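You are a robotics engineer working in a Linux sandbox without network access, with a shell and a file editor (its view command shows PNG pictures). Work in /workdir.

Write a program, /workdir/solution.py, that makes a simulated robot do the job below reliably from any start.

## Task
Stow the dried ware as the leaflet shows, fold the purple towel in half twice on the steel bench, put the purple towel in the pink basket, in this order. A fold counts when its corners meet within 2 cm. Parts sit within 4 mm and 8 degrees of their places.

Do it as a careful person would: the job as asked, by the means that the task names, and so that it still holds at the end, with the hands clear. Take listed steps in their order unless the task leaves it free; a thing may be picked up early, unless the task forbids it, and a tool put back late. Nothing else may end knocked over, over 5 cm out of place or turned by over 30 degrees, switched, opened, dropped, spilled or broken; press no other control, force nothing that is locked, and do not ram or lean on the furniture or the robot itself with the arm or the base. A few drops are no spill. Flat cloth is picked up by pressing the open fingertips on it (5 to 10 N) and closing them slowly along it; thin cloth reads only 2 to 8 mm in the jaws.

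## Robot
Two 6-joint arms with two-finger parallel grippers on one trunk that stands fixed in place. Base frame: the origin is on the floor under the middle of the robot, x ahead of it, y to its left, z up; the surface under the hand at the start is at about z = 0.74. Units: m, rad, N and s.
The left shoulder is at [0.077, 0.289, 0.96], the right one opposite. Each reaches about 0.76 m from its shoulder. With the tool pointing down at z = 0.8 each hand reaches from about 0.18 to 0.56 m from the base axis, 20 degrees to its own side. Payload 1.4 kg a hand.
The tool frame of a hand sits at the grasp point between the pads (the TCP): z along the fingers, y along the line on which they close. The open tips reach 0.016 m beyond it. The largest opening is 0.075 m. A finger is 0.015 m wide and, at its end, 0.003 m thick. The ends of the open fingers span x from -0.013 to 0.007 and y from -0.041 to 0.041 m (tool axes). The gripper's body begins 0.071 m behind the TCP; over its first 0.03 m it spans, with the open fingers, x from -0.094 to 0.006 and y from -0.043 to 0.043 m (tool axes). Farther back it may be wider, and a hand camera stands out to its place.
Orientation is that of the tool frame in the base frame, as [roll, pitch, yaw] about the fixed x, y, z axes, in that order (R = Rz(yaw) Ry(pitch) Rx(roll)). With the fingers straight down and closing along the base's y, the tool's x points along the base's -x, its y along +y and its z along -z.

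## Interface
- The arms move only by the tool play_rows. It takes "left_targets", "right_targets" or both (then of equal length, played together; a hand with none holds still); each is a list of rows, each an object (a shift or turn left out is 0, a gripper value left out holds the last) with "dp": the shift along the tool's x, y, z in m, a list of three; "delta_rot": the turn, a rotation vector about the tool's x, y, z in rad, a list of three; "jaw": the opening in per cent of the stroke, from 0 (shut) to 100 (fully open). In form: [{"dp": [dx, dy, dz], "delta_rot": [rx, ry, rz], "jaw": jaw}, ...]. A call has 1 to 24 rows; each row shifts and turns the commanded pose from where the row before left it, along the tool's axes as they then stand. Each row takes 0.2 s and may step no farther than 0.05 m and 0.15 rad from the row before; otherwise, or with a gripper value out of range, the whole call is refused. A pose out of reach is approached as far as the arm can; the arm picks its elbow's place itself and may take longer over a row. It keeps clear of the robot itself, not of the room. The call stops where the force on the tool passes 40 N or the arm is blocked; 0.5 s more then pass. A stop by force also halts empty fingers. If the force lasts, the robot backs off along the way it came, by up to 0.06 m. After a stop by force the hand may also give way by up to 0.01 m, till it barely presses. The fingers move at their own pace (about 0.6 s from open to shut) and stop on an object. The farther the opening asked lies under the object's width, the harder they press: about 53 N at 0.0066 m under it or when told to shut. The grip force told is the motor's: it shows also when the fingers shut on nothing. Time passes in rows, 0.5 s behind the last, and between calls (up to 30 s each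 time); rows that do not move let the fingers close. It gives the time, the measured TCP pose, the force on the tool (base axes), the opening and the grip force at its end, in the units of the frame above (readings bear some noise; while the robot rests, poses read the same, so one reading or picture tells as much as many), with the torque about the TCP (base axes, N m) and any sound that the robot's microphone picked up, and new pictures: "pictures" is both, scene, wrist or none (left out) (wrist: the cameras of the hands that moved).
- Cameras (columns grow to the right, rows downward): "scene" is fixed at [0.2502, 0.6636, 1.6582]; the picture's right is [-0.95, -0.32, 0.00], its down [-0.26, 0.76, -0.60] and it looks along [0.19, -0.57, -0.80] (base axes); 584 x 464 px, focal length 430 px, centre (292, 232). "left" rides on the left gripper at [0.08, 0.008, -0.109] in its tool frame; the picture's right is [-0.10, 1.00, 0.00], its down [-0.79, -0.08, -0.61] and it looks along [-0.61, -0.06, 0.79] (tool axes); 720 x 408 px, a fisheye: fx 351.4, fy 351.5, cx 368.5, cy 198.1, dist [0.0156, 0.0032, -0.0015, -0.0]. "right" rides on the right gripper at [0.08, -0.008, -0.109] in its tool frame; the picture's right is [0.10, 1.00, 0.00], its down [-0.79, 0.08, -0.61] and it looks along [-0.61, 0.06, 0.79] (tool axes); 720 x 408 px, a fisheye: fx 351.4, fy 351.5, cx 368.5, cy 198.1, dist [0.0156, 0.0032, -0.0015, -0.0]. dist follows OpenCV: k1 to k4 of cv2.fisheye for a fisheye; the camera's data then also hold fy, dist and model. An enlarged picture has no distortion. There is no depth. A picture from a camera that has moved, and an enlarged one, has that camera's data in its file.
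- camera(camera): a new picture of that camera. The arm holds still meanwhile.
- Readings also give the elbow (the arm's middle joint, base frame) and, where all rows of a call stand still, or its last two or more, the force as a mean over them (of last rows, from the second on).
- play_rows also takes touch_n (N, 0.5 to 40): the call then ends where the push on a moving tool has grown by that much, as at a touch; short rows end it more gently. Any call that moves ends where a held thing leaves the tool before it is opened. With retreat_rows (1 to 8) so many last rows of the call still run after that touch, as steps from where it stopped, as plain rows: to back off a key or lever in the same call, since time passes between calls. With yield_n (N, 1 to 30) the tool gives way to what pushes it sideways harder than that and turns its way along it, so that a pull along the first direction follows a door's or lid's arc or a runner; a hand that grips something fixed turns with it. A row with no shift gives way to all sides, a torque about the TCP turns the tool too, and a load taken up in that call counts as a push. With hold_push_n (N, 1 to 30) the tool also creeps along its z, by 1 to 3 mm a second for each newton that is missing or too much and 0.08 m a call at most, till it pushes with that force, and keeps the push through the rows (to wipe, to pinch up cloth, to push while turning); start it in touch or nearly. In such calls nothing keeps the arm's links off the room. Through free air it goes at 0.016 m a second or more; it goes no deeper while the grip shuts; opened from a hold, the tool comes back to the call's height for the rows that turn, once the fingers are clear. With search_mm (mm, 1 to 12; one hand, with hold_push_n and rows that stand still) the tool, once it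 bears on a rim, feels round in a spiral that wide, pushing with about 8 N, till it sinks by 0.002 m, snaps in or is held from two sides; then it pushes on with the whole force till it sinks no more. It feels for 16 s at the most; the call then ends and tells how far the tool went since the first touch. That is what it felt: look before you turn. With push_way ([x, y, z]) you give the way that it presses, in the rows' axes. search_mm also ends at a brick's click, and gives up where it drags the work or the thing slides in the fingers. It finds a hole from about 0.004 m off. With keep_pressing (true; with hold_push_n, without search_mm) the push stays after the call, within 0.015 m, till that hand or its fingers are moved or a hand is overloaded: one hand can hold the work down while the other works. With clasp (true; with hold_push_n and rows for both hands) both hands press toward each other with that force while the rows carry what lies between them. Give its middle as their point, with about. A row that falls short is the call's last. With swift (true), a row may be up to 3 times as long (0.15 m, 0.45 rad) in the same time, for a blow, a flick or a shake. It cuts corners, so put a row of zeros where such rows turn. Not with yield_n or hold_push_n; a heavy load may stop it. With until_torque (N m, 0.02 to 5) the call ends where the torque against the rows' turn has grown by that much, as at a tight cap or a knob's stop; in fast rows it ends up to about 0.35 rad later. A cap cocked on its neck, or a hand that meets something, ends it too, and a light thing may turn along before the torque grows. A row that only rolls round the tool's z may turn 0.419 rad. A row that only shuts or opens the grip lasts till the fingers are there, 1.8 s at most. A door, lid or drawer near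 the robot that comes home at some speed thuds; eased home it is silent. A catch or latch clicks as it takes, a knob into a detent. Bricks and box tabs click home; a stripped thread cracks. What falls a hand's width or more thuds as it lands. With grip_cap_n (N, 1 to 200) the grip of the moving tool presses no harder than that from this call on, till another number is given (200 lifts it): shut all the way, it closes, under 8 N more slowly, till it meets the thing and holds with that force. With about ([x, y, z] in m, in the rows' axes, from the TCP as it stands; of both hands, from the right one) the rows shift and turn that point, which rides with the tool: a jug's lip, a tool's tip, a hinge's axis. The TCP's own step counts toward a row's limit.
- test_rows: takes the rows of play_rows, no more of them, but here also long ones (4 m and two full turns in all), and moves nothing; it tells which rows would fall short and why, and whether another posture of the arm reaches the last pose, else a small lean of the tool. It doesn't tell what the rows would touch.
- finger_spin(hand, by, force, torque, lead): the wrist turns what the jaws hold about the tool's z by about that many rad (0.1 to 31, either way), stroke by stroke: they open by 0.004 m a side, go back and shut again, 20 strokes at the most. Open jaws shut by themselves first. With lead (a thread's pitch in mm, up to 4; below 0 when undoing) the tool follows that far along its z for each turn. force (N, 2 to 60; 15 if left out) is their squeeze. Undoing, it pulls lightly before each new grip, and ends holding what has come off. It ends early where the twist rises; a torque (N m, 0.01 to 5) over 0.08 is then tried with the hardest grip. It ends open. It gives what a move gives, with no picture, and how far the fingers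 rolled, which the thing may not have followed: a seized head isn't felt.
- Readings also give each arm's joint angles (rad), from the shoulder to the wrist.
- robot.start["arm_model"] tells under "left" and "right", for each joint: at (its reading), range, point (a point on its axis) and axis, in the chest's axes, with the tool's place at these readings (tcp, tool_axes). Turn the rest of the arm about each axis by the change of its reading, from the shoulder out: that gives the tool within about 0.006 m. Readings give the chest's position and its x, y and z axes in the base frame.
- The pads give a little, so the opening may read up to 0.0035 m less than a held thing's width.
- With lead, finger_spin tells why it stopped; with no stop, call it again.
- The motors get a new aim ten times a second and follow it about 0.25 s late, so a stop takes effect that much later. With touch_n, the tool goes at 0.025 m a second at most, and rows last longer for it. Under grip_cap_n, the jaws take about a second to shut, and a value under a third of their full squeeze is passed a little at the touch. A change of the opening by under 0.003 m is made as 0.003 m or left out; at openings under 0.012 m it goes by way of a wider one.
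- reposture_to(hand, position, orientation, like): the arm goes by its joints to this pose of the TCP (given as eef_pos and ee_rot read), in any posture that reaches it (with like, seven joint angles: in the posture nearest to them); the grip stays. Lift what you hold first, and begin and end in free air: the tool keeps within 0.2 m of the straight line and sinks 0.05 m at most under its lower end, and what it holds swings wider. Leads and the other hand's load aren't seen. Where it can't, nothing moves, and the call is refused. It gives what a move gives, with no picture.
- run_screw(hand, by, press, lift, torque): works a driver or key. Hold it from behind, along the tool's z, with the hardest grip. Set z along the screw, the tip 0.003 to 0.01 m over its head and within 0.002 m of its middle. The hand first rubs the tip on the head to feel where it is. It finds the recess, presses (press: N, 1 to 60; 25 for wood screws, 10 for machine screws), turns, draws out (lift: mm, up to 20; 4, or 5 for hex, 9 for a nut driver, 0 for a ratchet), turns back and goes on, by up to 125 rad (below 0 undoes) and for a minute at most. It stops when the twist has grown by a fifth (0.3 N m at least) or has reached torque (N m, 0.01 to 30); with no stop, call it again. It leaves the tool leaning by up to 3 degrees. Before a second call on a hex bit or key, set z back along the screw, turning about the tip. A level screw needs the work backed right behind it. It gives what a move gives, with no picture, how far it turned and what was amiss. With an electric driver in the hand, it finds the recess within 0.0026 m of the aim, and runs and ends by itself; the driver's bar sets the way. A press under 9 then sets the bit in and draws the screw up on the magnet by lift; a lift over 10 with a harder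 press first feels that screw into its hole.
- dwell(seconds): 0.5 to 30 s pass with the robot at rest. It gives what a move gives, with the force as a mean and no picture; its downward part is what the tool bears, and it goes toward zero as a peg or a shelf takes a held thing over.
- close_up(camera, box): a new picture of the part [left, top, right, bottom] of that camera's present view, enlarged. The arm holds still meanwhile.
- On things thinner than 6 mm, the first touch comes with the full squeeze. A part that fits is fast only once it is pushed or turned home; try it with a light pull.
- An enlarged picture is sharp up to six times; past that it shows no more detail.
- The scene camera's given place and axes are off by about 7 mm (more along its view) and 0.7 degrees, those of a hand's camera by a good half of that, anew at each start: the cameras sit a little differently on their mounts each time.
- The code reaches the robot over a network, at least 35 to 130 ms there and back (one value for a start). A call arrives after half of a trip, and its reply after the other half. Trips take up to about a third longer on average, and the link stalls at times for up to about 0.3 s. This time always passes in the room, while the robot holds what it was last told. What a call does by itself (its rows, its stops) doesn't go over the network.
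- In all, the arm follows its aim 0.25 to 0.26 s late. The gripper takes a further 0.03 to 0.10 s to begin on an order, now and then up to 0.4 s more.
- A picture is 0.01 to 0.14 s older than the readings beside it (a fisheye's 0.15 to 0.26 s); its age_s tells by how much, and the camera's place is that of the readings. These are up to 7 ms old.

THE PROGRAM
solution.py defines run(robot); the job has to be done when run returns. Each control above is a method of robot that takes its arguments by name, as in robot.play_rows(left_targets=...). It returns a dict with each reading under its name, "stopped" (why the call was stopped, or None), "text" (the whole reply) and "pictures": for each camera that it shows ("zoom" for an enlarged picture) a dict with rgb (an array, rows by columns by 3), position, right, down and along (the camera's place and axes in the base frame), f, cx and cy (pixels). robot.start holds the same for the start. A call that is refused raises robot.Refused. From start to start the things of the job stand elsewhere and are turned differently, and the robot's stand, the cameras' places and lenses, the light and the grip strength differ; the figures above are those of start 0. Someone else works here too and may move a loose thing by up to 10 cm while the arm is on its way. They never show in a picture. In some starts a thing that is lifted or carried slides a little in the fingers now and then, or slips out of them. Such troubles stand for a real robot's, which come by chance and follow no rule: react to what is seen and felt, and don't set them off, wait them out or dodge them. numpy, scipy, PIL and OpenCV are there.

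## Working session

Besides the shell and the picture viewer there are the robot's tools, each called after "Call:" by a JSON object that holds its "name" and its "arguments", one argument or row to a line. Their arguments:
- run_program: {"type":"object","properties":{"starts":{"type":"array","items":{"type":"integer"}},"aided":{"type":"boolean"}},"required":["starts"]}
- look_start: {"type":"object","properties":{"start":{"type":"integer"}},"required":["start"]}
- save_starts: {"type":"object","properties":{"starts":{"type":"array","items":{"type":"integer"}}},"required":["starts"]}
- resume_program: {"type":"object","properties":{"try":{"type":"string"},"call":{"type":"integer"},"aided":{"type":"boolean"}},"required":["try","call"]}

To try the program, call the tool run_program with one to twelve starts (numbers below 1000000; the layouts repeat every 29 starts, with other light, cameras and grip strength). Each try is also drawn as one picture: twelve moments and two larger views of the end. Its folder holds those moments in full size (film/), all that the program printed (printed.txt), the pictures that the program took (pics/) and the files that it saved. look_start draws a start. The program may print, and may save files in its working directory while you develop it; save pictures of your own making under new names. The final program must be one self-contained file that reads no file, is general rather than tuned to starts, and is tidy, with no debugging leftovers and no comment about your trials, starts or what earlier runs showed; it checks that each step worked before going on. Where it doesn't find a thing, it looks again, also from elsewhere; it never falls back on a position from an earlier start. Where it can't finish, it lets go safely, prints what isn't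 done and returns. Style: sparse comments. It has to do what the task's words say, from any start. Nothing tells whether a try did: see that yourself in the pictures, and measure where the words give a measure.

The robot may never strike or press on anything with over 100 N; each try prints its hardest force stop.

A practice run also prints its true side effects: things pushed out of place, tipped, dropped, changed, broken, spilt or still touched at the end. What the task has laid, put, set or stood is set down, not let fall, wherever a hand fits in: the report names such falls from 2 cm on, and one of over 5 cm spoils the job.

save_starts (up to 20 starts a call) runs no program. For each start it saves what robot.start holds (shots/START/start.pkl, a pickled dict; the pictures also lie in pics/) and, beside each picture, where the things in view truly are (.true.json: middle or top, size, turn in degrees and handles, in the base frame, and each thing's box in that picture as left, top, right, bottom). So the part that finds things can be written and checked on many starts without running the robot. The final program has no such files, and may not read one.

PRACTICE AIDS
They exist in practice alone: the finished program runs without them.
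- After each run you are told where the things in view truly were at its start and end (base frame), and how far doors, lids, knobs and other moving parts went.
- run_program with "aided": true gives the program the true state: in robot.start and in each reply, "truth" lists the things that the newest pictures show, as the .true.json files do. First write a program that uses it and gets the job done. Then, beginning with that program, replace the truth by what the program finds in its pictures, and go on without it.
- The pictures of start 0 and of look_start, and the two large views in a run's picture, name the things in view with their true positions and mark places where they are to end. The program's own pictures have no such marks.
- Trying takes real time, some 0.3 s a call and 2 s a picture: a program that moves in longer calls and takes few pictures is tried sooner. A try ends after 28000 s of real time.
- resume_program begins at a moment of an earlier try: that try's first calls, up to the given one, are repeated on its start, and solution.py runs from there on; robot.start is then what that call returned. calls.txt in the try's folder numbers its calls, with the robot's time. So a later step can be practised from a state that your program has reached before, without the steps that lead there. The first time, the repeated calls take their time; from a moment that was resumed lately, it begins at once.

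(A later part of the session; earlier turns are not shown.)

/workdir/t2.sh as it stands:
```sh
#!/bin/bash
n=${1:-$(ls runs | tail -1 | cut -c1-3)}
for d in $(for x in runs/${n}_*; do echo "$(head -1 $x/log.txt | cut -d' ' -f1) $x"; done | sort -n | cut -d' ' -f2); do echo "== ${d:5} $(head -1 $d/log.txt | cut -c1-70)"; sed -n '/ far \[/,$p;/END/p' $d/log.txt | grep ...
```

Call:
{"name": "run_program", "arguments": {
  "starts": [87,88,89,90,91,92,93,95,96,98,99,100],
  "aided": true
}}

```text
start 87: the program ran to its end; ended at 265 s after 132 calls; force stops 0; side effects: none; picture: runs/067_start87/film.png
truly, at the start (base frame, m): ware stand middle [0.595, -0.13, 0.881], turned -90.0 degrees; large nesting basin middle [0.422, -0.582, 0.773], turned -90.0 degrees; small nesting basin middle [0.265, -0.445, 0.77], turned -90.0 degrees; blue-rimmed rice bowl middle [0.35, 0.26, 0.771], turned -90.0 degrees; blue-rimmed rice bowl middle [0.239, 0.361, 0.771], turned -90.0 degrees; blue-rimmed rice bowl middle [0.239, 0.159, 0.771], turned -90.0 degrees; blue-rimmed rice bowl middle [0.461, 0.361, 0.771], turned -90.0 degrees; blue-rimmed rice bowl middle [0.461, 0.159, 0.771], turned -90.0 degrees; blue-rimmed rice bowl middle [0.24, -0.618, 0.771], turned -90.0 degrees; short ladle middle [0.579, -0.52, 0.753], turned -90.0 degrees; short ladle middle [0.635, -0.56, 0.753], turned 90.0 degrees; short ladle middle [0.691, -0.519, 0.753], turned -90.0 degrees; purple towel middle [0.312, -0.137, 0.755], its own corners [[0.365, -0.177, 0.741], [0.337, -0.082, 0.741], [0.228, -0.046, 0.742], [0.27, -0.294, 0.745]], 45% lying open; steel bench top [0.57, -0.33, 0.74], turned -90.0 degrees; ware basket top [0.621, 0.234, 0.744], turned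 -90.0 degrees; blue draining tray middle [0.35, -0.52, 0.745], turned -90.0 degrees
truly, at the end (base frame, m): ware stand middle [0.595, -0.13, 0.881], turned -90.0 degrees; large nesting basin middle [0.422, -0.582, 0.773], turned -90.0 degrees; small nesting basin middle [0.265, -0.445, 0.77], turned -90.0 degrees; blue-rimmed rice bowl middle [0.591, -0.005, 0.784], turned -178.0 degrees; blue-rimmed rice bowl middle [0.591, -0.005, 0.813], turned 138.0 degrees; blue-rimmed rice bowl middle [0.591, -0.005, 0.803], turned 47.0 degrees; blue-rimmed rice bowl middle [0.591, -0.005, 0.793], turned -133.0 degrees; blue-rimmed rice bowl middle [0.591, -0.005, 0.775], turned -43.0 degrees; blue-rimmed rice bowl middle [0.24, -0.618, 0.771], turned -90.0 degrees; short ladle middle [0.579, -0.52, 0.753], turned -90.0 degrees; short ladle middle [0.635, -0.56, 0.753], turned 90.0 degrees; short ladle middle [0.691, -0.519, 0.753], turned -90.0 degrees; purple towel middle [0.353, 0.044, 0.752], its own corners [[0.411, 0.115, 0.759], [0.418, 0.099, 0.754], [0.432, 0.096, 0.762], [0.414, 0.11, 0.755]], 28% lying open; steel bench top [0.57, -0.33, 0.74], turned -90.0 degrees; ware basket top [0.621, 0.234, 0.744], turned -90.0 degrees; blue draining tray middle [0.351, 0.251, 0.745], turned -90.0 degrees

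start 88: the program ran to its end; ended at 374 s after 204 calls; force stops 0; side effects: none; picture: runs/067_start88/film.png
truly, at the start (base frame, m): ware stand middle [0.645, -0.08, 0.881], turned -90.0 degrees; large nesting basin middle [0.472, -0.532, 0.773], turned -90.0 degrees; small nesting basin middle [0.315, -0.395, 0.77], turned -90.0 degrees; blue-rimmed rice bowl middle [0.4, 0.31, 0.771], turned -90.0 degrees; blue-rimmed rice bowl middle [0.289, 0.411, 0.771], turned -90.0 degrees; blue-rimmed rice bowl middle [0.289, 0.209, 0.771], turned -90.0 degrees; blue-rimmed rice bowl middle [0.511, 0.411, 0.771], turned -90.0 degrees; blue-rimmed rice bowl middle [0.511, 0.209, 0.771], turned -90.0 degrees; blue-rimmed rice bowl middle [0.29, -0.568, 0.771], turned -90.0 degrees; short ladle middle [0.629, -0.469, 0.753], turned -90.0 degrees; short ladle middle [0.685, -0.51, 0.753], turned 90.0 degrees; short ladle middle [0.741, -0.469, 0.753], turned -90.0 degrees; purple towel middle [0.362, -0.087, 0.755], its own corners [[0.415, -0.127, 0.741], [0.387, -0.031, 0.741], [0.278, 0.004, 0.742], [0.32, -0.244, 0.745]], 45% lying open; steel bench top [0.62, -0.28, 0.74], turned -90.0 degrees; ware basket top [0.685, 0.273, 0.744], turned -93.0 degrees; blue draining tray middle [0.4, -0.47, 0.745], turned -90.0 degrees
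truly, at the end (base frame, m): ware stand middle [0.645, -0.08, 0.881], turned -90.0 degrees; large nesting basin middle [0.472, -0.532, 0.773], turned -90.0 degrees; small nesting basin middle [0.315, -0.395, 0.77], turned -90.0 degrees; blue-rimmed rice bowl middle [0.639, 0.044, 0.784], turned 155.0 degrees; blue-rimmed rice bowl middle [0.639, 0.043, 0.812], turned 155.0 degrees; blue-rimmed rice bowl middle [0.639, 0.044, 0.803], turned 43.0 degrees; blue-rimmed rice bowl middle [0.638, 0.044, 0.793], turned -137.0 degrees; blue-rimmed rice bowl middle [0.639, 0.044, 0.775], turned -47.0 degrees; blue-rimmed rice bowl middle [0.29, -0.568, 0.771], turned -90.0 degrees; short ladle middle [0.629, -0.469, 0.753], turned -90.0 degrees; short ladle middle [0.685, -0.51, 0.753], turned 90.0 degrees; short ladle middle [0.741, -0.469, 0.753], turned -90.0 degrees; purple towel middle [0.424, 0.099, 0.752], its own corners [[0.494, 0.16, 0.76], [0.488, 0.157, 0.763], [0.506, 0.143, 0.762], [0.491, 0.16, 0.753]], 27% lying open; steel bench top [0.62, -0.28, 0.74], turned -90.0 degrees; ware basket top [0.685, 0.273, 0.744], turned -93.0 degrees; blue draining tray middle [0.401, 0.302, 0.745], turned -90.0 degrees

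start 89: the program ran to its end; ended at 291 s after 152 calls; force stops 0; side effects: none; picture: runs/067_start89/film.png
truly, at the start (base frame, m): ware stand middle [0.595, -0.081, 0.881], turned -90.0 degrees; large nesting basin middle [0.422, -0.532, 0.773], turned -90.0 degrees; small nesting basin middle [0.265, -0.395, 0.77], turned -90.0 degrees; blue-rimmed rice bowl middle [0.35, 0.31, 0.771], turned -90.0 degrees; blue-rimmed rice bowl middle [0.239, 0.411, 0.771], turned -90.0 degrees; blue-rimmed rice bowl middle [0.239, 0.209, 0.771], turned -90.0 degrees; blue-rimmed rice bowl middle [0.461, 0.411, 0.771], turned -90.0 degrees; blue-rimmed rice bowl middle [0.461, 0.209, 0.771], turned -90.0 degrees; blue-rimmed rice bowl middle [0.24, -0.568, 0.771], turned -90.0 degrees; short ladle middle [0.593, -0.461, 0.753], turned -91.0 degrees; short ladle middle [0.648, -0.502, 0.753], turned 89.0 degrees; short ladle middle [0.705, -0.463, 0.753], turned -91.0 degrees; purple towel middle [0.312, -0.088, 0.755], its own corners [[0.365, -0.128, 0.741], [0.337, -0.032, 0.741], [0.228, 0.004, 0.742], [0.27, -0.244, 0.745]], 45% lying open; steel bench top [0.57, -0.28, 0.74], turned -90.0 degrees; ware basket top [0.621, 0.284, 0.744], turned -90.0 degrees; blue draining tray middle [0.35, -0.47, 0.745], turned -90.0 degrees
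truly, at the end (base frame, m): ware stand middle [0.595, -0.081, 0.881], turned -90.0 degrees; large nesting basin middle [0.422, -0.532, 0.773], turned -90.0 degrees; small nesting basin middle [0.265, -0.395, 0.77], turned -90.0 degrees; blue-rimmed rice bowl middle [0.592, 0.044, 0.784], turned 179.0 degrees; blue-rimmed rice bowl middle [0.592, 0.044, 0.813], turned 159.0 degrees; blue-rimmed rice bowl middle [0.592, 0.044, 0.804], turned 24.0 degrees; blue-rimmed rice bowl middle [0.592, 0.044, 0.793], turned -135.0 degrees; blue-rimmed rice bowl middle [0.592, 0.044, 0.775], turned -46.0 degrees; blue-rimmed rice bowl middle [0.24, -0.568, 0.771], turned -90.0 degrees; short ladle middle [0.593, -0.461, 0.753], turned -91.0 degrees; short ladle middle [0.648, -0.502, 0.753], turned 89.0 degrees; short ladle middle [0.705, -0.463, 0.753], turned -91.0 degrees; purple towel middle [0.638, 0.296, 0.753], its own corners [[0.565, 0.352, 0.748], [0.579, 0.358, 0.75], [0.581, 0.363, 0.757], [0.572, 0.348, 0.745]], 25% lying open; steel bench top [0.57, -0.28, 0.74], turned -90.0 degrees; ware basket top [0.621, 0.284, 0.744], turned -90.0 degrees; pink basket middle [0.621, 0.284, 0.757], turned -90.0 degrees

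start 90: the program crashed; ended at 343 s after 175 calls; force stops 0; side effects: none; picture: runs/067_start90/film.png
truly, at the start (base frame, m): ware stand middle [0.645, -0.081, 0.881], turned -90.0 degrees; large nesting basin middle [0.472, -0.532, 0.773], turned -90.0 degrees; small nesting basin middle [0.315, -0.395, 0.77], turned -90.0 degrees; blue-rimmed rice bowl middle [0.4, 0.31, 0.771], turned -90.0 degrees; blue-rimmed rice bowl middle [0.289, 0.411, 0.771], turned -90.0 degrees; blue-rimmed rice bowl middle [0.289, 0.209, 0.771], turned -90.0 degrees; blue-rimmed rice bowl middle [0.511, 0.411, 0.771], turned -90.0 degrees; blue-rimmed rice bowl middle [0.511, 0.209, 0.771], turned -90.0 degrees; blue-rimmed rice bowl middle [0.29, -0.568, 0.771], turned -90.0 degrees; short ladle middle [0.634, -0.463, 0.753], turned -91.0 degrees; short ladle middle [0.689, -0.505, 0.753], turned 89.0 degrees; short ladle middle [0.746, -0.465, 0.753], turned -91.0 degrees; purple towel middle [0.362, -0.088, 0.755], its own corners [[0.415, -0.128, 0.741], [0.387, -0.032, 0.741], [0.278, 0.004, 0.742], [0.32, -0.244, 0.745]], 45% lying open; steel bench top [0.62, -0.28, 0.74], turned -90.0 degrees; ware basket top [0.671, 0.284, 0.744], turned -90.0 degrees; blue draining tray middle [0.4, -0.47, 0.745], turned -90.0 degrees
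truly, at the end (base frame, m): ware stand middle [0.645, -0.08, 0.881], turned -90.0 degrees; large nesting basin middle [0.472, -0.532, 0.773], turned -90.0 degrees; small nesting basin middle [0.315, -0.395, 0.77], turned -90.0 degrees; blue-rimmed rice bowl middle [0.637, 0.042, 0.784], turned -113.0 degrees; blue-rimmed rice bowl middle [0.637, 0.041, 0.812], turned 157.0 degrees; blue-rimmed rice bowl middle [0.637, 0.041, 0.803], turned 45.0 degrees; blue-rimmed rice bowl middle [0.637, 0.042, 0.793], turned -135.0 degrees; blue-rimmed rice bowl middle [0.637, 0.041, 0.775], turned -23.0 degrees; blue-rimmed rice bowl middle [0.29, -0.568, 0.771], turned -90.0 degrees; short ladle middle [0.634, -0.463, 0.753], turned -91.0 degrees; short ladle middle [0.689, -0.505, 0.753], turned 89.0 degrees; short ladle middle [0.746, -0.465, 0.753], turned -91.0 degrees; purple towel middle [0.306, 0.044, 0.745], its own corners [[0.427, -0.093, 0.742], [0.419, 0.18, 0.745], [0.272, 0.184, 0.764], [0.295, -0.091, 0.746]], 75% lying open; steel bench top [0.62, -0.28, 0.74], turned -90.0 degrees; ware basket top [0.671, 0.284, 0.744], turned -90.0 degrees; blue draining tray middle [0.4, -0.47, 0.745], turned -90.0 degrees
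Traceback (most recent call last):
  File "solution.py", line 2491, in run
    Folding(room).run()
    ~~~~~~~~~~~~~~~~~^^
  File "solution.py", line 2295, in run
    shape = self.see()
  File "solution.py", line 1989, in see
    shape = Shape(views, place)
  File "solution.py", line 1865, in __init__
    seen = view.sees(u) & (sample(view.room, u) > 0)
                           ~~~~~~^^^^^^^^^^^^^^
  File "solution.py", line 176, in sample
    out = cv2.remap(image, grid[..., 0], grid[..., 1], cv2.INTER_LINEAR, borderMode=cv2.BORDER_REPLICATE)
cv2.error: OpenCV(4.12.0) /io/opencv/modules/imgproc/src/imgwarp.cpp:694: error: (-215:Assertion failed) !ssize.empty() in function 'remapBilinear'

start 91: the program ran to its end; ended at 378 s after 198 calls; force stops 0; side effects: none; picture: runs/067_start91/film.png
truly, at the start (base frame, m): ware stand middle [0.595, -0.18, 0.881], turned -90.0 degrees; large nesting basin middle [0.422, -0.632, 0.773], turned -90.0 degrees; small nesting basin middle [0.265, -0.495, 0.77], turned -90.0 degrees; blue-rimmed rice bowl middle [0.35, 0.21, 0.771], turned -90.0 degrees; blue-rimmed rice bowl middle [0.239, 0.311, 0.771], turned -90.0 degrees; blue-rimmed rice bowl middle [0.239, 0.109, 0.771], turned -90.0 degrees; blue-rimmed rice bowl middle [0.461, 0.311, 0.771], turned -90.0 degrees; blue-rimmed rice bowl middle [0.461, 0.109, 0.771], turned -90.0 degrees; blue-rimmed rice bowl middle [0.24, -0.668, 0.771], turned -90.0 degrees; short ladle middle [0.579, -0.57, 0.753], turned -90.0 degrees; short ladle middle [0.635, -0.61, 0.753], turned 90.0 degrees; short ladle middle [0.691, -0.569, 0.753], turned -90.0 degrees; purple towel middle [0.312, -0.187, 0.755], its own corners [[0.365, -0.227, 0.741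], [0.337, -0.132, 0.741], [0.228, -0.096, 0.742], [0.27, -0.344, 0.745]], 45% lying open; steel bench top [0.57, -0.38, 0.74], turned -90.0 degrees; ware basket top [0.642, 0.175, 0.744], turned -92.0 degrees; blue draining tray middle [0.35, -0.57, 0.745], turned -90.0 degrees
truly, at the end (base frame, m): ware stand middle [0.595, -0.18, 0.881], turned -90.0 degrees; large nesting basin middle [0.422, -0.632, 0.773], turned -90.0 degrees; small nesting basin middle [0.265, -0.495, 0.77], turned -90.0 degrees; blue-rimmed rice bowl middle [0.59, -0.057, 0.784], turned 157.0 degrees; blue-rimmed rice bowl middle [0.59, -0.057, 0.812], turned 134.0 degrees; blue-rimmed rice bowl middle [0.59, -0.057, 0.803], turned 67.0 degrees; blue-rimmed rice bowl middle [0.59, -0.057, 0.793], turned -136.0 degrees; blue-rimmed rice bowl middle [0.59, -0.057, 0.775], turned -23.0 degrees; blue-rimmed rice bowl middle [0.24, -0.668, 0.771], turned -90.0 degrees; short ladle middle [0.579, -0.57, 0.753], turned -90.0 degrees; short ladle middle [0.635, -0.61, 0.753], turned 90.0 degrees; short ladle middle [0.691, -0.569, 0.753], turned -90.0 degrees; purple towel middle [0.378, -0.013, 0.752], its own corners [[0.432, 0.065, 0.75], [0.443, 0.057, 0.752], [0.369, 0.052, 0.762], [0.379, 0.029, 0.741]], 26% lying open; steel bench top [0.57, -0.38, 0.74], turned -90.0 degrees; ware basket top [0.642, 0.175, 0.744], turned -92.0 degrees; blue draining tray middle [0.351, 0.203, 0.745], turned -90.0 degrees

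start 92: the program ran to its end; ended at 61 s after 31 calls; force stops 0; side effects: none; picture: runs/067_start92/film.png
truly, at the start (base frame, m): ware stand middle [0.595, -0.181, 0.881], turned -90.0 degrees; large nesting basin middle [0.422, -0.632, 0.773], turned -90.0 degrees; small nesting basin middle [0.265, -0.495, 0.77], turned -90.0 degrees; blue-rimmed rice bowl middle [0.35, 0.21, 0.771], turned -90.0 degrees; blue-rimmed rice bowl middle [0.239, 0.311, 0.771], turned -90.0 degrees; blue-rimmed rice bowl middle [0.239, 0.109, 0.771], turned -90.0 degrees; blue-rimmed rice bowl middle [0.461, 0.311, 0.771], turned -90.0 degrees; blue-rimmed rice bowl middle [0.461, 0.109, 0.771], turned -90.0 degrees; blue-rimmed rice bowl middle [0.24, -0.668, 0.771], turned -90.0 degrees; short ladle middle [0.579, -0.57, 0.753], turned -90.0 degrees; short ladle middle [0.635, -0.61, 0.753], turned 90.0 degrees; short ladle middle [0.691, -0.57, 0.753], turned -90.0 degrees; purple towel middle [0.312, -0.188, 0.755], its own corners [[0.365, -0.228, 0.741], [0.337, -0.132, 0.741], [0.228, -0.096, 0.742], [0.27, -0.344, 0.745]], 45% lying open; steel bench top [0.57, -0.38, 0.74], turned -90.0 degrees; ware basket top [0.624, 0.164, 0.744], turned -90.0 degrees; blue draining tray middle [0.35, -0.57, 0.745], turned -90.0 degrees
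truly, at the end (base frame, m): ware stand middle [0.595, -0.181, 0.881], turned -90.0 degrees; large nesting basin middle [0.422, -0.632, 0.773], turned -90.0 degrees; small nesting basin middle [0.265, -0.495, 0.77], turned -90.0 degrees; blue-rimmed rice bowl middle [0.463, 0.02, 0.773], turned 130.0 degrees; blue-rimmed rice bowl middle [0.239, 0.311, 0.771], turned -90.0 degrees; blue-rimmed rice bowl middle [0.239, 0.109, 0.771], turned -90.0 degrees; blue-rimmed rice bowl middle [0.461, 0.311, 0.771], turned -90.0 degrees; blue-rimmed rice bowl middle [0.59, -0.054, 0.775], turned -23.0 degrees; blue-rimmed rice bowl middle [0.24, -0.668, 0.771], turned -90.0 degrees; short ladle middle [0.579, -0.57, 0.753], turned -90.0 degrees; short ladle middle [0.635, -0.61, 0.753], turned 90.0 degrees; short ladle middle [0.691, -0.57, 0.753], turned -90.0 degrees; purple towel middle [0.312, -0.188, 0.755], its own corners [[0.365, -0.228, 0.741], [0.337, -0.132, 0.741], [0.228, -0.096, 0.742], [0.27, -0.344, 0.745]], 45% lying open; steel bench top [0.57, -0.38, 0.74], turned -90.0 degrees; ware basket top [0.624, 0.164, 0.744], turned -90.0 degrees; pink basket middle [0.624, 0.164, 0.757], turned -90.0 degrees

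start 93: the program ran to its end; ended at 362 s after 176 calls; force stops 0; side effects: none; picture: runs/067_start93/film.png
truly, at the start (base frame, m): ware stand middle [0.645, -0.031, 0.881], turned -90.0 degrees; large nesting basin middle [0.472, -0.482, 0.773], turned -90.0 degrees; small nesting basin middle [0.315, -0.345, 0.77], turned -90.0 degrees; blue-rimmed rice bowl middle [0.4, 0.36, 0.771], turned -90.0 degrees; blue-rimmed rice bowl middle [0.289, 0.461, 0.771], turned -90.0 degrees; blue-rimmed rice bowl middle [0.289, 0.259, 0.771], turned -90.0 degrees; blue-rimmed rice bowl middle [0.511, 0.461, 0.771], turned -90.0 degrees; blue-rimmed rice bowl middle [0.511, 0.259, 0.771], turned -90.0 degrees; blue-rimmed rice bowl middle [0.29, -0.518, 0.771], turned -90.0 degrees; short ladle middle [0.648, -0.424, 0.753], turned -87.0 degrees; short ladle middle [0.706, -0.461, 0.753], turned 93.0 degrees; short ladle middle [0.76, -0.417, 0.753], turned -87.0 degrees; purple towel middle [0.362, -0.038, 0.755], its own corners [[0.415, -0.078, 0.741], [0.387, 0.018, 0.741], [0.278, 0.054, 0.742], [0.32, -0.194, 0.745]], 45% lying open; steel bench top [0.62, -0.23, 0.74], turned -90.0 degrees; ware basket top [0.689, 0.322, 0.744], turned -91.0 degrees; blue draining tray middle [0.4, 0.36, 0.745], turned -90.0 degrees
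truly, at the end (base frame, m): ware stand middle [0.645, -0.03, 0.881], turned -90.0 degrees; large nesting basin middle [0.472, -0.482, 0.773], turned -90.0 degrees; small nesting basin middle [0.315, -0.345, 0.77], turned -90.0 degrees; blue-rimmed rice bowl middle [0.639, 0.094, 0.784], turned -91.0 degrees; blue-rimmed rice bowl middle [0.639, 0.094, 0.812], turned 156.0 degrees; blue-rimmed rice bowl middle [0.639, 0.094, 0.803], turned 43.0 degrees; blue-rimmed rice bowl middle [0.639, 0.094, 0.793], turned -114.0 degrees; blue-rimmed rice bowl middle [0.639, 0.094, 0.775], turned -47.0 degrees; blue-rimmed rice bowl middle [0.29, -0.518, 0.771], turned -90.0 degrees; short ladle middle [0.648, -0.424, 0.753], turned -87.0 degrees; short ladle middle [0.706, -0.461, 0.753], turned 93.0 degrees; short ladle middle [0.76, -0.417, 0.753], turned -87.0 degrees; purple towel middle [0.388, 0.076, 0.747], its own corners [[0.526, -0.03, 0.741], [0.398, 0.198, 0.742], [0.297, 0.208, 0.762], [0.411, -0.023, 0.75]], 57% lying open; steel bench top [0.62, -0.23, 0.74], turned -90.0 degrees; ware basket top [0.689, 0.322, 0.744], turned -91.0 degrees; blue draining tray middle [0.4, 0.36, 0.745], turned -90.0 degrees

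start 95: the program ran to its end; ended at 375 s after 200 calls; force stops 0; side effects: none; picture: runs/067_start95/film.png
truly, at the start (base frame, m): ware stand middle [0.595, -0.08, 0.881], turned -90.0 degrees; large nesting basin middle [0.422, -0.532, 0.773], turned -90.0 degrees; small nesting basin middle [0.265, -0.395, 0.77], turned -90.0 degrees; blue-rimmed rice bowl middle [0.35, 0.31, 0.771], turned -90.0 degrees; blue-rimmed rice bowl middle [0.239, 0.411, 0.771], turned -90.0 degrees; blue-rimmed rice bowl middle [0.239, 0.209, 0.771], turned -90.0 degrees; blue-rimmed rice bowl middle [0.461, 0.411, 0.771], turned -90.0 degrees; blue-rimmed rice bowl middle [0.461, 0.209, 0.771], turned -90.0 degrees; blue-rimmed rice bowl middle [0.24, -0.568, 0.771], turned -90.0 degrees; short ladle middle [0.579, -0.47, 0.753], turned -90.0 degrees; short ladle middle [0.635, -0.51, 0.753], turned 90.0 degrees; short ladle middle [0.691, -0.469, 0.753], turned -90.0 degrees; purple towel middle [0.312, -0.087, 0.755], its own corners [[0.365, -0.127, 0.741], [0.337, -0.032, 0.741], [0.228, 0.004, 0.742], [0.27, -0.244, 0.745]], 45% lying open; steel bench top [0.57, -0.28, 0.74], turned -90.0 degrees; ware basket top [0.621, 0.284, 0.744], turned -90.0 degrees; blue draining tray middle [0.35, -0.47, 0.745], turned -90.0 degrees
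truly, at the end (base frame, m): ware stand middle [0.595, -0.08, 0.881], turned -90.0 degrees; large nesting basin middle [0.422, -0.532, 0.773], turned -90.0 degrees; small nesting basin middle [0.265, -0.395, 0.77], turned -90.0 degrees; blue-rimmed rice bowl middle [0.594, 0.044, 0.784], turned -179.0 degrees; blue-rimmed rice bowl middle [0.594, 0.044, 0.812], turned 137.0 degrees; blue-rimmed rice bowl middle [0.594, 0.044, 0.803], turned 69.0 degrees; blue-rimmed rice bowl middle [0.594, 0.044, 0.793], turned -111.0 degrees; blue-rimmed rice bowl middle [0.594, 0.044, 0.775], turned -44.0 degrees; blue-rimmed rice bowl middle [0.24, -0.568, 0.771], turned -90.0 degrees; short ladle middle [0.579, -0.47, 0.753], turned -90.0 degrees; short ladle middle [0.635, -0.51, 0.753], turned 90.0 degrees; short ladle middle [0.691, -0.469, 0.753], turned -90.0 degrees; purple towel middle [0.356, 0.088, 0.75], its own corners [[0.417, 0.153, 0.757], [0.43, 0.144, 0.744], [0.436, 0.137, 0.752], [0.414, 0.151, 0.754]], 27% lying open; steel bench top [0.57, -0.28, 0.74], turned -90.0 degrees; ware basket top [0.621, 0.284, 0.744], turned -90.0 degrees; blue draining tray middle [0.35, 0.309, 0.745], turned -90.0 degrees

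start 96: the program crashed; ended at 283 s after 147 calls; force stops 0; side effects: none; picture: runs/067_start96/film.png
truly, at the start (base frame, m): ware stand middle [0.645, -0.131, 0.881], turned -90.0 degrees; large nesting basin middle [0.472, -0.582, 0.773], turned -90.0 degrees; small nesting basin middle [0.315, -0.445, 0.77], turned -90.0 degrees; blue-rimmed rice bowl middle [0.4, 0.26, 0.771], turned -90.0 degrees; blue-rimmed rice bowl middle [0.289, 0.361, 0.771], turned -90.0 degrees; blue-rimmed rice bowl middle [0.289, 0.159, 0.771], turned -90.0 degrees; blue-rimmed rice bowl middle [0.511, 0.361, 0.771], turned -90.0 degrees; blue-rimmed rice bowl middle [0.511, 0.159, 0.771], turned -90.0 degrees; blue-rimmed rice bowl middle [0.29, -0.618, 0.771], turned -90.0 degrees; short ladle middle [0.629, -0.52, 0.753], turned -90.0 degrees; short ladle middle [0.685, -0.56, 0.753], turned 90.0 degrees; short ladle middle [0.741, -0.52, 0.753], turned -90.0 degrees; purple towel middle [0.362, -0.138, 0.755], its own corners [[0.415, -0.178, 0.741], [0.387, -0.082, 0.741], [0.278, -0.046, 0.742], [0.32, -0.294, 0.745]], 45% lying open; steel bench top [0.62, -0.33, 0.74], turned -90.0 degrees; ware basket top [0.671, 0.234, 0.744], turned -90.0 degrees; blue draining tray middle [0.4, -0.52, 0.745], turned -90.0 degrees
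truly, at the end (base frame, m): ware stand middle [0.645, -0.13, 0.881], turned -90.0 degrees; large nesting basin middle [0.472, -0.582, 0.773], turned -90.0 degrees; small nesting basin middle [0.315, -0.445, 0.77], turned -90.0 degrees; blue-rimmed rice bowl middle [0.641, -0.008, 0.784], turned -113.0 degrees; blue-rimmed rice bowl middle [0.641, -0.008, 0.812], turned 157.0 degrees; blue-rimmed rice bowl middle [0.641, -0.008, 0.803], turned 45.0 degrees; blue-rimmed rice bowl middle [0.641, -0.008, 0.793], turned -113.0 degrees; blue-rimmed rice bowl middle [0.641, -0.008, 0.775], turned -22.0 degrees; blue-rimmed rice bowl middle [0.29, -0.618, 0.771], turned -90.0 degrees; short ladle middle [0.629, -0.52, 0.753], turned -90.0 degrees; short ladle middle [0.685, -0.56, 0.753], turned 90.0 degrees; short ladle middle [0.741, -0.52, 0.753], turned -90.0 degrees; purple towel middle [0.31, -0.024, 0.748], its own corners [[0.299, 0.067, 0.744], [0.319, 0.07, 0.742], [0.334, 0.068, 0.751], [0.293, 0.063, 0.743]], 28% lying open; steel bench top [0.62, -0.33, 0.74], turned -90.0 degrees; ware basket top [0.671, 0.234, 0.744], turned -90.0 degrees; pink basket middle [0.671, 0.234, 0.757], turned -90.0 degrees
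Traceback (most recent call last):
  File "solution.py", line 2491, in run
    Folding(room).run()
    ~~~~~~~~~~~~~~~~~^^
  File "solution.py", line 2299, in run
    self.stow(*self.find_basket())
    ~~~~~~~~~^^^^^^^^^^^^^^^^^^^^^
  File "solution.py", line 2268, in stow
    held = self.clamp(self.left_end(self.views, P['al3'])[0].p, P['al3'], 4)
                      ~~~~~~~~~~~~~^^^^^^^^^^^^^^^^^^^^^^
  File "solution.py", line 2199, in left_end
    shape = Shape(views, vec(self.far - 0.13, self.rim, BENCH), z=BENCH + z)
  File "solution.py", line 1865, in __init__
    seen = view.sees(u) & (sample(view.room, u) > 0)
                           ~~~~~~^^^^^^^^^^^^^^
  File "solution.py", line 176, in sample
    out = cv2.remap(image, grid[..., 0], grid[..., 1], cv2.INTER_LINEAR, borderMode=cv2.BORDER_REPLICATE)
cv2.error: OpenCV(4.12.0) /io/opencv/modules/imgproc/src/imgwarp.cpp:694: error: (-215:Assertion failed) !ssize.empty() in function 'remapBilinear'

start 98: the program ran to its end; ended at 296 s after 154 calls; force stops 0; side effects: none; picture: runs/067_start98/film.png
truly, at the start (base frame, m): ware stand middle [0.645, -0.13, 0.881], turned -90.0 degrees; large nesting basin middle [0.472, -0.582, 0.773], turned -90.0 degrees; small nesting basin middle [0.315, -0.445, 0.77], turned -90.0 degrees; blue-rimmed rice bowl middle [0.4, 0.26, 0.771], turned -90.0 degrees; blue-rimmed rice bowl middle [0.289, 0.361, 0.771], turned -90.0 degrees; blue-rimmed rice bowl middle [0.289, 0.159, 0.771], turned -90.0 degrees; blue-rimmed rice bowl middle [0.511, 0.361, 0.771], turned -90.0 degrees; blue-rimmed rice bowl middle [0.511, 0.159, 0.771], turned -90.0 degrees; blue-rimmed rice bowl middle [0.29, -0.618, 0.771], turned -90.0 degrees; short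 ladle middle [0.629, -0.519, 0.753], turned -90.0 degrees; short ladle middle [0.685, -0.56, 0.753], turned 90.0 degrees; short ladle middle [0.741, -0.519, 0.753], turned -90.0 degrees; purple towel middle [0.362, -0.137, 0.755], its own corners [[0.415, -0.177, 0.741], [0.387, -0.081, 0.741], [0.278, -0.046, 0.742], [0.32, -0.294, 0.745]], 45% lying open; steel bench top [0.62, -0.33, 0.74], turned -90.0 degrees; ware basket top [0.674, 0.225, 0.744], turned -89.0 degrees; blue draining tray middle [0.4, -0.52, 0.745], turned -90.0 degrees
truly, at the end (base frame, m): ware stand middle [0.645, -0.13, 0.881], turned -90.0 degrees; large nesting basin middle [0.472, -0.582, 0.773], turned -90.0 degrees; small nesting basin middle [0.315, -0.445, 0.77], turned -90.0 degrees; blue-rimmed rice bowl middle [0.639, -0.006, 0.784], turned -111.0 degrees; blue-rimmed rice bowl middle [0.639, -0.006, 0.812], turned 159.0 degrees; blue-rimmed rice bowl middle [0.639, -0.006, 0.803], turned 46.0 degrees; blue-rimmed rice bowl middle [0.639, -0.006, 0.793], turned -156.0 degrees; blue-rimmed rice bowl middle [0.639, -0.006, 0.775], turned -21.0 degrees; blue-rimmed rice bowl middle [0.29, -0.618, 0.771], turned -90.0 degrees; short ladle middle [0.629, -0.519, 0.753], turned -90.0 degrees; short ladle middle [0.685, -0.56, 0.753], turned 90.0 degrees; short ladle middle [0.741, -0.519, 0.753], turned -90.0 degrees; purple towel middle [0.318, 0.02, 0.748], its own corners [[0.409, 0.043, 0.744], [0.408, 0.039, 0.747], [0.41, 0.034, 0.754], [0.405, 0.041, 0.741]], 26% lying open; steel bench top [0.62, -0.33, 0.74], turned -90.0 degrees; ware basket top [0.674, 0.225, 0.744], turned -89.0 degrees; blue draining tray middle [0.4, 0.252, 0.745], turned -90.0 degrees

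start 99: the program crashed; ended at 317 s after 163 calls; force stops 0; side effects: none; picture: runs/067_start99/film.png
truly, at the start (base frame, m): ware stand middle [0.645, -0.13, 0.881], turned -90.0 degrees; large nesting basin middle [0.472, -0.582, 0.773], turned -90.0 degrees; small nesting basin middle [0.315, -0.445, 0.77], turned -90.0 degrees; blue-rimmed rice bowl middle [0.394, 0.26, 0.771], turned -90.0 degrees; blue-rimmed rice bowl middle [0.282, 0.361, 0.771], turned -90.0 degrees; blue-rimmed rice bowl middle [0.283, 0.159, 0.771], turned -90.0 degrees; blue-rimmed rice bowl middle [0.504, 0.362, 0.771], turned -90.0 degrees; blue-rimmed rice bowl middle [0.505, 0.16, 0.771], turned -90.0 degrees; blue-rimmed rice bowl middle [0.29, -0.618, 0.771], turned -90.0 degrees; short ladle middle [0.629, -0.519, 0.753], turned -90.0 degrees; short ladle middle [0.685, -0.56, 0.753], turned 90.0 degrees; short ladle middle [0.741, -0.519, 0.753], turned -90.0 degrees; purple towel middle [0.362, -0.137, 0.755], its own corners [[0.415, -0.177, 0.741], [0.387, -0.081, 0.741], [0.278, -0.046, 0.742], [0.32, -0.294, 0.745]], 45% lying open; steel bench top [0.62, -0.33, 0.74], turned -90.0 degrees; ware basket top [0.671, 0.234, 0.744], turned -90.0 degrees; blue draining tray middle [0.4, -0.52, 0.745], turned -90.0 degrees
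truly, at the end (base frame, m): ware stand middle [0.645, -0.13, 0.881], turned -90.0 degrees; large nesting basin middle [0.472, -0.582, 0.773], turned -90.0 degrees; small nesting basin middle [0.315, -0.445, 0.77], turned -90.0 degrees; blue-rimmed rice bowl middle [0.637, -0.006, 0.784], turned 158.0 degrees; blue-rimmed rice bowl middle [0.637, -0.006, 0.812], turned 135.0 degrees; blue-rimmed rice bowl middle [0.637, -0.006, 0.803], turned 45.0 degrees; blue-rimmed rice bowl middle [0.637, -0.006, 0.793], turned -157.0 degrees; blue-rimmed rice bowl middle [0.637, -0.006, 0.775], turned -23.0 degrees; blue-rimmed rice bowl middle [0.29, -0.618, 0.771], turned -90.0 degrees; short ladle middle [0.629, -0.519, 0.753], turned -90.0 degrees; short ladle middle [0.685, -0.56, 0.753], turned 90.0 degrees; short ladle middle [0.741, -0.519, 0.753], turned -90.0 degrees; purple towel middle [0.347, 0.019, 0.748], its own corners [[0.441, 0.024, 0.744], [0.438, 0.033, 0.745], [0.438, 0.023, 0.755], [0.437, 0.022, 0.741]], 27% lying open; steel bench top [0.62, -0.33, 0.74], turned -90.0 degrees; ware basket top [0.671, 0.234, 0.744], turned -90.0 degrees; pink basket middle [0.671, 0.234, 0.757], turned -90.0 degrees
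Traceback (most recent call last):
  File "solution.py", line 2491, in run
    Folding(room).run()
    ~~~~~~~~~~~~~~~~~^^
  File "solution.py", line 2299, in run
    self.stow(*self.find_basket())
    ~~~~~~~~~^^^^^^^^^^^^^^^^^^^^^
  File "solution.py", line 2268, in stow
    held = self.clamp(self.left_end(self.views, P['al3'])[0].p, P['al3'], 4)
                      ~~~~~~~~~~~~~^^^^^^^^^^^^^^^^^^^^^^
  File "solution.py", line 2199, in left_end
    shape = Shape(views, vec(self.far - 0.13, self.rim, BENCH), z=BENCH + z)
  File "solution.py", line 1865, in __init__
    seen = view.sees(u) & (sample(view.room, u) > 0)
                           ~~~~~~^^^^^^^^^^^^^^
  File "solution.py", line 176, in sample
    out = cv2.remap(image, grid[..., 0], grid[..., 1], cv2.INTER_LINEAR, borderMode=cv2.BORDER_REPLICATE)
cv2.error: OpenCV(4.12.0) /io/opencv/modules/imgproc/src/imgwarp.cpp:694: error: (-215:Assertion failed) !ssize.empty() in function 'remapBilinear'

start 100: the program ran to its end; ended at 107 s after 51 calls; force stops 0; side effects: ware bowl1 is still touched; picture: runs/067_start100/film.png
truly, at the start (base frame, m): ware stand middle [0.645, -0.131, 0.881], turned -90.0 degrees; large nesting basin middle [0.472, -0.582, 0.773], turned -90.0 degrees; small nesting basin middle [0.315, -0.445, 0.77], turned -90.0 degrees; blue-rimmed rice bowl middle [0.4, 0.26, 0.771], turned -90.0 degrees; blue-rimmed rice bowl middle [0.289, 0.361, 0.771], turned -90.0 degrees; blue-rimmed rice bowl middle [0.289, 0.159, 0.771], turned -90.0 degrees; blue-rimmed rice bowl middle [0.511, 0.361, 0.771], turned -90.0 degrees; blue-rimmed rice bowl middle [0.511, 0.159, 0.771], turned -90.0 degrees; blue-rimmed rice bowl middle [0.29, -0.618, 0.771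], turned -90.0 degrees; short ladle middle [0.629, -0.52, 0.753], turned -90.0 degrees; short ladle middle [0.685, -0.56, 0.753], turned 90.0 degrees; short ladle middle [0.741, -0.52, 0.753], turned -90.0 degrees; purple towel middle [0.362, -0.138, 0.755], its own corners [[0.415, -0.178, 0.741], [0.387, -0.082, 0.741], [0.278, -0.046, 0.742], [0.32, -0.294, 0.745]], 45% lying open; steel bench top [0.62, -0.33, 0.74], turned -90.0 degrees; ware basket top [0.678, 0.228, 0.744], turned -93.0 degrees; blue draining tray middle [0.4, 0.26, 0.745], turned -90.0 degrees
truly, at the end (base frame, m): ware stand middle [0.645, -0.13, 0.881], turned -90.0 degrees; large nesting basin middle [0.472, -0.582, 0.773], turned -90.0 degrees; small nesting basin middle [0.315, -0.445, 0.77], turned -90.0 degrees; blue-rimmed rice bowl middle [0.64, -0.005, 0.784], turned -115.0 degrees; blue-rimmed rice bowl middle [0.288, 0.359, 0.771], turned -88.0 degrees; blue-rimmed rice bowl middle [0.64, -0.005, 0.803], turned 42.0 degrees; blue-rimmed rice bowl middle [0.64, -0.005, 0.794], turned -115.0 degrees; blue-rimmed rice bowl middle [0.64, -0.005, 0.775], turned -25.0 degrees; blue-rimmed rice bowl middle [0.29, -0.618, 0.771], turned -90.0 degrees; short ladle middle [0.629, -0.52, 0.753], turned -90.0 degrees; short ladle middle [0.685, -0.56, 0.753], turned 90.0 degrees; short ladle middle [0.741, -0.52, 0.753], turned -90.0 degrees; purple towel middle [0.362, -0.138, 0.755], its own corners [[0.415, -0.178, 0.741], [0.387, -0.082, 0.741], [0.278, -0.046, 0.742], [0.32, -0.294, 0.745]], 45% lying open; steel bench top [0.62, -0.33, 0.74], turned -90.0 degrees; ware basket top [0.678, 0.228, 0.744], turned -93.0 degrees; blue draining tray middle [0.4, 0.26, 0.745], turned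 -90.0 degrees
```

```bash
cd /workdir; ./t2.sh 067 'GAPS|REL (gap|end|depth|far|true)|CYC (bef|aft)|AGAIN|END|slide' | grep -v '^$' | cut -c1-110
```

```text
== 067_start99 0 {}
far A(416 -262 2) B(427 9 14)
far A(426 -256 2) B(430 16 7)
far A(420 -263 2) B(429 10 12)
AD(-4 -9 7) BC(8 -4 4)
end [450.7   0.1] edge 10.2 doubt 0.81
true A(413 -264 2) B(440 3 15) C(448 -1 19) D(409 -273 9)
gap 3.2 [-2.6  3.1 12.8]
depth 7.1
end [441.9  22.3] edge 20.0 doubt 0.74
true A(446 25 7) B(431 -32 77) C(445 -44 84) D(443 21 6)
end [449.1  19.5] edge 17.4 doubt 0.37
true A(447 22 13) B(431 -31 78) C(445 -42 84) D(444 17 11)
AB(-11 5 2) AC(-4 -3 16) AD(-4 -4 -3) BC(7 -8 14) BD(7 -9 -5) CD(0 -1 -19)
slide [0.3793 0.0571 0.743 ] [0.3237 0.0218 0.743 ] -41.03957666736656 0.0 left -105 0
AB(-3 9 1) AC(-3 -1 11) AD(-4 -2 -3) BC(0 -10 10) BD(-1 -11 -4) CD(-1 -1 -14)
before B(-3 9 1) C(-3 -1 11) D(-4 -2 -3) top 38 MAX 14
AGAIN the towel's end is not seen
AB(-3 9 1) AC(-3 -1 11) AD(-4 -2 -3) BC(0 -10 10) BD(-1 -11 -4) CD(-1 -1 -14)
before B(-3 9 1) C(-3 -1 11) D(-4 -2 -3) top 38 MAX 14
AGAIN the towel's end is not seen
AB(-3 9 1) AC(-3 -1 11) AD(-4 -2 -3) BC(0 -10 10) BD(-1 -11 -4) CD(-1 -1 -14)
before B(-3 9 1) C(-3 -1 11) D(-4 -2 -3) top 38 MAX 14
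== 067_start93 1 {'mode': 'p', 'pin': 0.021, 'cgap': 0.03, 'g1': 0.03, 'x1': 0.002}
END the towel could not be folded , 1.0]]
== 067_start87 2 {'mode': 'p', 'tip': -10, 'x1': 0.002}
far A(394 -261 2) B(405 12 13)
AD(-4 -3 9) BC(-1 -4 19)
end [398.   21.7] edge 21.0 doubt 0.89
true A(391 -257 2) B(397 17 11) C(396 13 30) D(387 -260 11)
gap 3.2 [ 3.1 -1.3 16.1]
depth 22.3
end [412.7   8.5] edge 8.0 doubt 0.48
true A(403 10 16) B(380 -30 72) C(403 -38 96) D(406 4 13)
AB(7 -16 -5) AC(21 -19 3) AD(3 -5 -4) BC(14 -3 8) BD(-4 11 1) CD(-18 14 -7)
END the towel could not be folded , 1.0]]
END the towel could not be folded , 1.0]]
== 067_start100 3 {'mode': 'p', 'pin': 0.019, 'cgap': 0.024, 'g1': 0.026, 'x1': 0.002}
END it sits badly in the hand , 1.0]]
== 067_start96 4 {}
far A(419 -263 2) B(426 9 14)
far A(421 -257 2) B(428 15 9)
AD(-5 -9 8) BC(6 -10 16)
end [432.8  14.1] edge 19.7 doubt 1.23
true A(414 -259 2) B(434 13 12) C(440 3 28) D(409 -268 10)
gap 3.6 [-2.7  0.2 16.7]
depth 19.4
end [422.9  26.8] edge 24.1 doubt 0.58
true A(425 29 8) B(423 -27 81) C(442 -43 85) D(417 29 6)
end [439.9   2.4] edge 0.2 doubt 1.17
true A(428 3 21) B(422 -27 81) C(441 -43 83) D(420 5 19)
AB(14 -9 -6) AC(24 -21 -8) AD(-8 2 -1) BC(10 -12 -2) BD(-22 11 5) CD(-32 23 7)
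slide [0.368  0.0397 0.743 ] [ 0.2899 -0.0361  0.743 ] 47.009510445426486 0.0 left -135 0
AB(20 3 -2) AC(35 1 7) AD(-6 -4 -1) BC(15 -2 9) BD(-26 -7 1) CD(-41 -5 -8)
before B(20 3 -2) C(35 1 7) D(-6 -4 -1) top 24 MAX 42
end [328.3 -42. ] edge -51.3 doubt 1.03
true A(290 -38 4) B(310 -35 2) C(325 -37 11) D(284 -42 3)
AGAIN out of reach
AB(20 3 -2) AC(35 1 7) AD(-6 -4 -1) BC(15 -2 9) BD(-26 -7 1) CD(-41 -5 -8)
before B(20 3 -2) C(35 1 7) D(-6 -4 -1) top 24 MAX 42
== 067_start91 5 {'mode': 'p', 'pin': 0.021, 'cgap': 0.03, 'g1': 0.03, 'x1': 0.002}
far A(394 -267 2) B(420 -0 15)
far A(406 -254 2) B(424 18 12)
far A(405 -258 2) B(423 15 13)
AD(-64 11 14) BC(-64 3 7)
end [431.1  11.4] edge 17.8 doubt 0.38
true A(403 -263 3) B(431 11 13) C(367 14 20) D(339 -252 17)
gap 4.0 [ 4.3  0.4 16.8]
depth 17.4
end [424.   34.4] edge 29.6 doubt 0.63
true A(432 39 5) B(431 -31 87) C(375 -50 104) D(373 0 12)
end [434.3   6.5] edge 2.8 doubt 0.35
true A(433 10 11) B(431 -32 88) C(374 -50 104) D(377 -23 1)
AB(10 -9 1) AC(-60 -14 11) AD(-53 -36 -11) BD(-63 -27 -12) CD(7 -22 -22)
before B(10 -9 1) C(-60 -14 11) D(-53 -36 -11) top 34 MAX 71
end [437.3   7.7] edge 7.5 doubt 0.97
true A(428 12 12) B(438 3 13) C(368 -2 23) D(375 -24 1)
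gap 0.0 [ 4.7  3.9 12. ]
AGAIN not all layers are in the fingers
AB(10 -9 2) AC(-63 -14 12) AD(-53 -36 -10) BD(-63 -27 -12) CD(10 -22 -22)
before B(10 -9 2) C(-63 -14 12) D(-53 -36 -10) top 33 MAX 74
end [436.7   7.1] edge 5.3 doubt 0.98
true A(428 12 11) B(438 3 13) C(365 -2 23) D(375 -24 1)
gap 2.2 [ 0.3 -1.3 19.7]
AGAIN not all layers are in the fingers
AB(11 -9 3) AC(-63 -14 12) AD(-53 -36 -9) BD(-64 -27 -12) CD(10 -22 -21)
before B(11 -9 3) C(-63 -14 12) D(-53 -36 -9) top 33 MAX 75
end [437.2   7.1] edge 6.0 doubt 1.00
true A(428 13 10) B(439 4 13) C(365 -1 22) D(375 -23 1)
gap 2.0 [ 1.8  2.1 16.9]
AGAIN not all layers are in the fingers
END the towel could not be folded , 1.0]]
END the towel could not be folded , 1.0]]
== 067_start89 6 {'mode': 'p', 'tip': -10, 'x1': 0.002}
far A(413 -261 2) B(422 12 13)
AD(-1 -1 8) BC(0 -3 18)
end [419.2  17.4] edge 19.4 doubt 0.82
true A(408 -260 2) B(419 15 12) C(419 12 30) D(407 -261 10)
gap 3.4 [ 2.5 -4.  20. ]
depth 23.4
end [427.9  19.5] edge 17.4 doubt 0.52
true A(429 22 9) B(415 -26 88) C(426 -35 96) D(425 16 8)
AB(3 -13 7) AC(7 -16 18) AD(-4 -6 -2) BC(4 -3 11) BD(-7 7 -9) CD(-11 10 -20)
before B(3 -13 7) C(7 -16 18) D(-4 -6 -2) top 31 MAX 25
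end [429.2  18.5] edge 20.7 doubt 1.00
true A(429 21 12) B(432 8 19) C(436 5 30) D(425 15 10)
gap 6.1 [ 2.6 -4.7 20.6]
after  B(6 -14 2) C(11 -16 9) D(-4 -7 -3) top 31 MAX 21
== 067_start92 7 {'mode': 'p', 'pin': 0.019, 'cgap': 0.024, 'g1': 0.026, 'x1': 0.002}
END stopped in row 4 (left hand): the held thing left the tool; the commanded pose is now the measured one red
== 067_start98 8 {}
far A(416 -259 2) B(427 11 13)
AD(-4 -7 7) BC(4 -2 7)
end [446.    2.8] edge 13.8 doubt 0.79
true A(412 -261 3) B(440 5 15) C(444 3 22) D(408 -268 10)
gap 3.4 [-3.4  4.1 11.6]
depth 9.7
end [440.7  26.6] edge 24.0 doubt 0.62
true A(444 30 7) B(433 -30 77) C(441 -37 83) D(442 26 5)
end [452.1  14.3] edge 12.1 doubt 0.27
true A(444 18 17) B(432 -31 77) C(439 -36 81) D(442 14 13)
AB(0 -3 4) AC(5 -8 13) AD(-2 -4 -4) BC(5 -5 9) BD(-2 -1 -8) CD(-7 4 -17)
slide [0.3787 0.0507 0.743 ] [0.3037 0.0208 0.743 ] -32.27386175646026 0.0 left -120 0
AB(-1 -4 3) AC(1 -9 10) AD(-4 -2 -3) BC(2 -5 7) BD(-3 2 -6) CD(-5 7 -13)
before B(-1 -4 3) C(1 -9 10) D(-4 -2 -3) top 35 MAX 16
end [282.8  -2.4] edge -43.4 doubt 1.63
true A(408 -60 4) B(407 -64 7) C(409 -69 14) D(404 -62 1)
AGAIN out of reach
AB(-1 -4 3) AC(1 -9 10) AD(-4 -2 -3) BC(2 -5 7) BD(-3 2 -6) CD(-5 7 -13)
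before B(-1 -4 3) C(1 -9 10) D(-4 -2 -3) top 35 MAX 16
end [281.2  -3.8] edge -45.2 doubt 1.63
true A(408 -60 4) B(407 -64 7) C(409 -69 14) D(404 -62 1)
AGAIN out of reach
AB(-1 -4 3) AC(1 -9 10) AD(-4 -2 -3) BC(2 -5 7) BD(-3 2 -6) CD(-5 7 -13)
before B(-1 -4 3) C(1 -9 10) D(-4 -2 -3) top 35 MAX 16
end [281.4  -3. ] edge -44.9 doubt 1.61
true A(408 -60 4) B(407 -64 7) C(409 -69 14) D(404 -62 1)
AGAIN out of reach
END the towel could not be folded , 1.0]]
END the towel could not be folded , 1.0]]
== 067_start90 9 {'mode': 'p', 'pin': 0.021, 'cgap': 0.03, 'g1': 0.03, 'x1': 0.002}
== 067_start95 10 {'mode': 'p', 'tip': -10, 'x1': 0.002}
far A(404 -262 3) B(411 9 15)
far A(415 -255 3) B(414 17 10)
far A(408 -260 3) B(410 11 7)
AD(-1 -2 6) BC(-1 -4 21)
end [405.5  19. ] edge 16.0 doubt 0.60
true A(408 -259 3) B(405 14 7) C(404 10 28) D(407 -261 9)
gap 3.6 [ 1.1 -0.4 17.3]
depth 16.4
end [419.1  21.7] edge 20.0 doubt 0.32
true A(413 23 15) B(399 -32 88) C(412 -48 99) D(408 20 9)
end [421.8  -5.6] edge -4.0 doubt 0.60
true A(415 -1 17) B(396 -27 87) C(410 -43 97) D(410 -2 14)
AB(12 -8 -11) AC(19 -16 -5) AD(-4 -1 -3) BC(7 -8 6) BD(-16 7 8) CD(-23 15 2)
before B(12 -8 -11) C(19 -16 -5) D(-4 -1 -3) top 32 MAX 28
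end [431.8 -19.8] edge -0.7 doubt 0.95
true A(413 -2 17) B(425 -10 6) C(432 -18 12) D(409 -3 14)
gap 0.0 [ 1.3  0.6 14. ]
AGAIN not all layers are in the fingers
AB(13 -9 -13) AC(19 -16 -5) AD(-3 -2 -3) BC(6 -7 8) BD(-16 7 10) CD(-22 14 2)
before B(13 -9 -13) C(19 -16 -5) D(-3 -2 -3) top 33 MAX 26
end [432.1 -19.1] edge -0.6 doubt 1.05
true A(413 -2 17) B(426 -11 4) C(432 -18 12) D(410 -4 14)
gap 0.0 [ 1.8  1.1 18.7]
AGAIN not all layers are in the fingers
AB(13 -9 -13) AC(19 -16 -5) AD(-3 -2 -3) BC(6 -7 8) BD(-16 7 10) CD(-22 14 2)
before B(13 -9 -13) C(19 -16 -5) D(-3 -2 -3) top 33 MAX 26
end [431.8 -19.2] edge -0.8 doubt 1.06
true A(413 -1 17) B(426 -10 4) C(432 -17 12) D(410 -3 14)
gap 0.0 [ 2.6  0.6 20.1]
AGAIN not all layers are in the fingers
END the towel could not be folded , 1.0]]
END the towel could not be folded , 1.0]]
== 067_start88 11 {'mode': 'p', 'pin': 0.019, 'cgap': 0.024, 'g1': 0.026, 'x1': 0.002
far A(422 -268 3) B(435 -0 14)
far A(428 -259 3) B(440 14 13)
AD(9 -2 4) BC(23 -10 0)
end [464.6  -0.4] edge 12.5 doubt 0.46
true A(430 -264 2) B(442 11 16) C(465 1 16) D(439 -266 6)
gap 3.4 [ 3.8  3.6 15.2]
depth 8.9
end [481.9  13.5] edge 15.7 doubt 0.32
true A(478 17 14) B(445 -46 97) C(469 -57 98) D(480 15 7)
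AB(-12 -5 6) AC(9 -16 10) AD(2 -2 -7) BC(21 -11 4) BD(14 3 -13) CD(-7 14 -17)
before B(-12 -5 6) C(9 -16 10) D(2 -2 -7) top 34 MAX 24
end [475.7  18.9] edge 19.9 doubt 1.21
true A(478 17 15) B(466 12 21) C(487 1 25) D(480 15 8)
gap 4.8 [ 4.1 -0.2 20.9]
AGAIN not all layers are in the fingers
AB(-9 -4 5) AC(11 -17 6) AD(-5 -1 -8) BC(20 -13 1) BD(4 3 -13) CD(-16 16 -14)
before B(-9 -4 5) C(11 -17 6) D(-5 -1 -8) top 35 MAX 27
end [476.5  16.1] edge 15.1 doubt 1.36
true A(480 14 16) B(471 10 21) C(491 -3 22) D(475 13 8)
gap 4.1 [ 3.9 -0.8 23.2]
AGAIN not all layers are in the fingers
AB(-7 -4 3) AC(12 -17 2) AD(-4 0 -8) BC(19 -13 -1) BD(3 4 -11) CD(-16 17 -10)
before B(-7 -4 3) C(12 -17 2) D(-4 0 -8) top 35 MAX 25
end [479.1   7.6] edge 9.7 doubt 1.60
true A(481 9 20) B(474 5 23) C(493 -8 22) D(477 9 12)
gap 3.2 [ 3.7 -1.  23.8]
AGAIN not all layers are in the fingers
END the towel could not be folded , 1.0]]
END the towel could not be folded , 1.0]]
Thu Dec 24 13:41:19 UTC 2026
```

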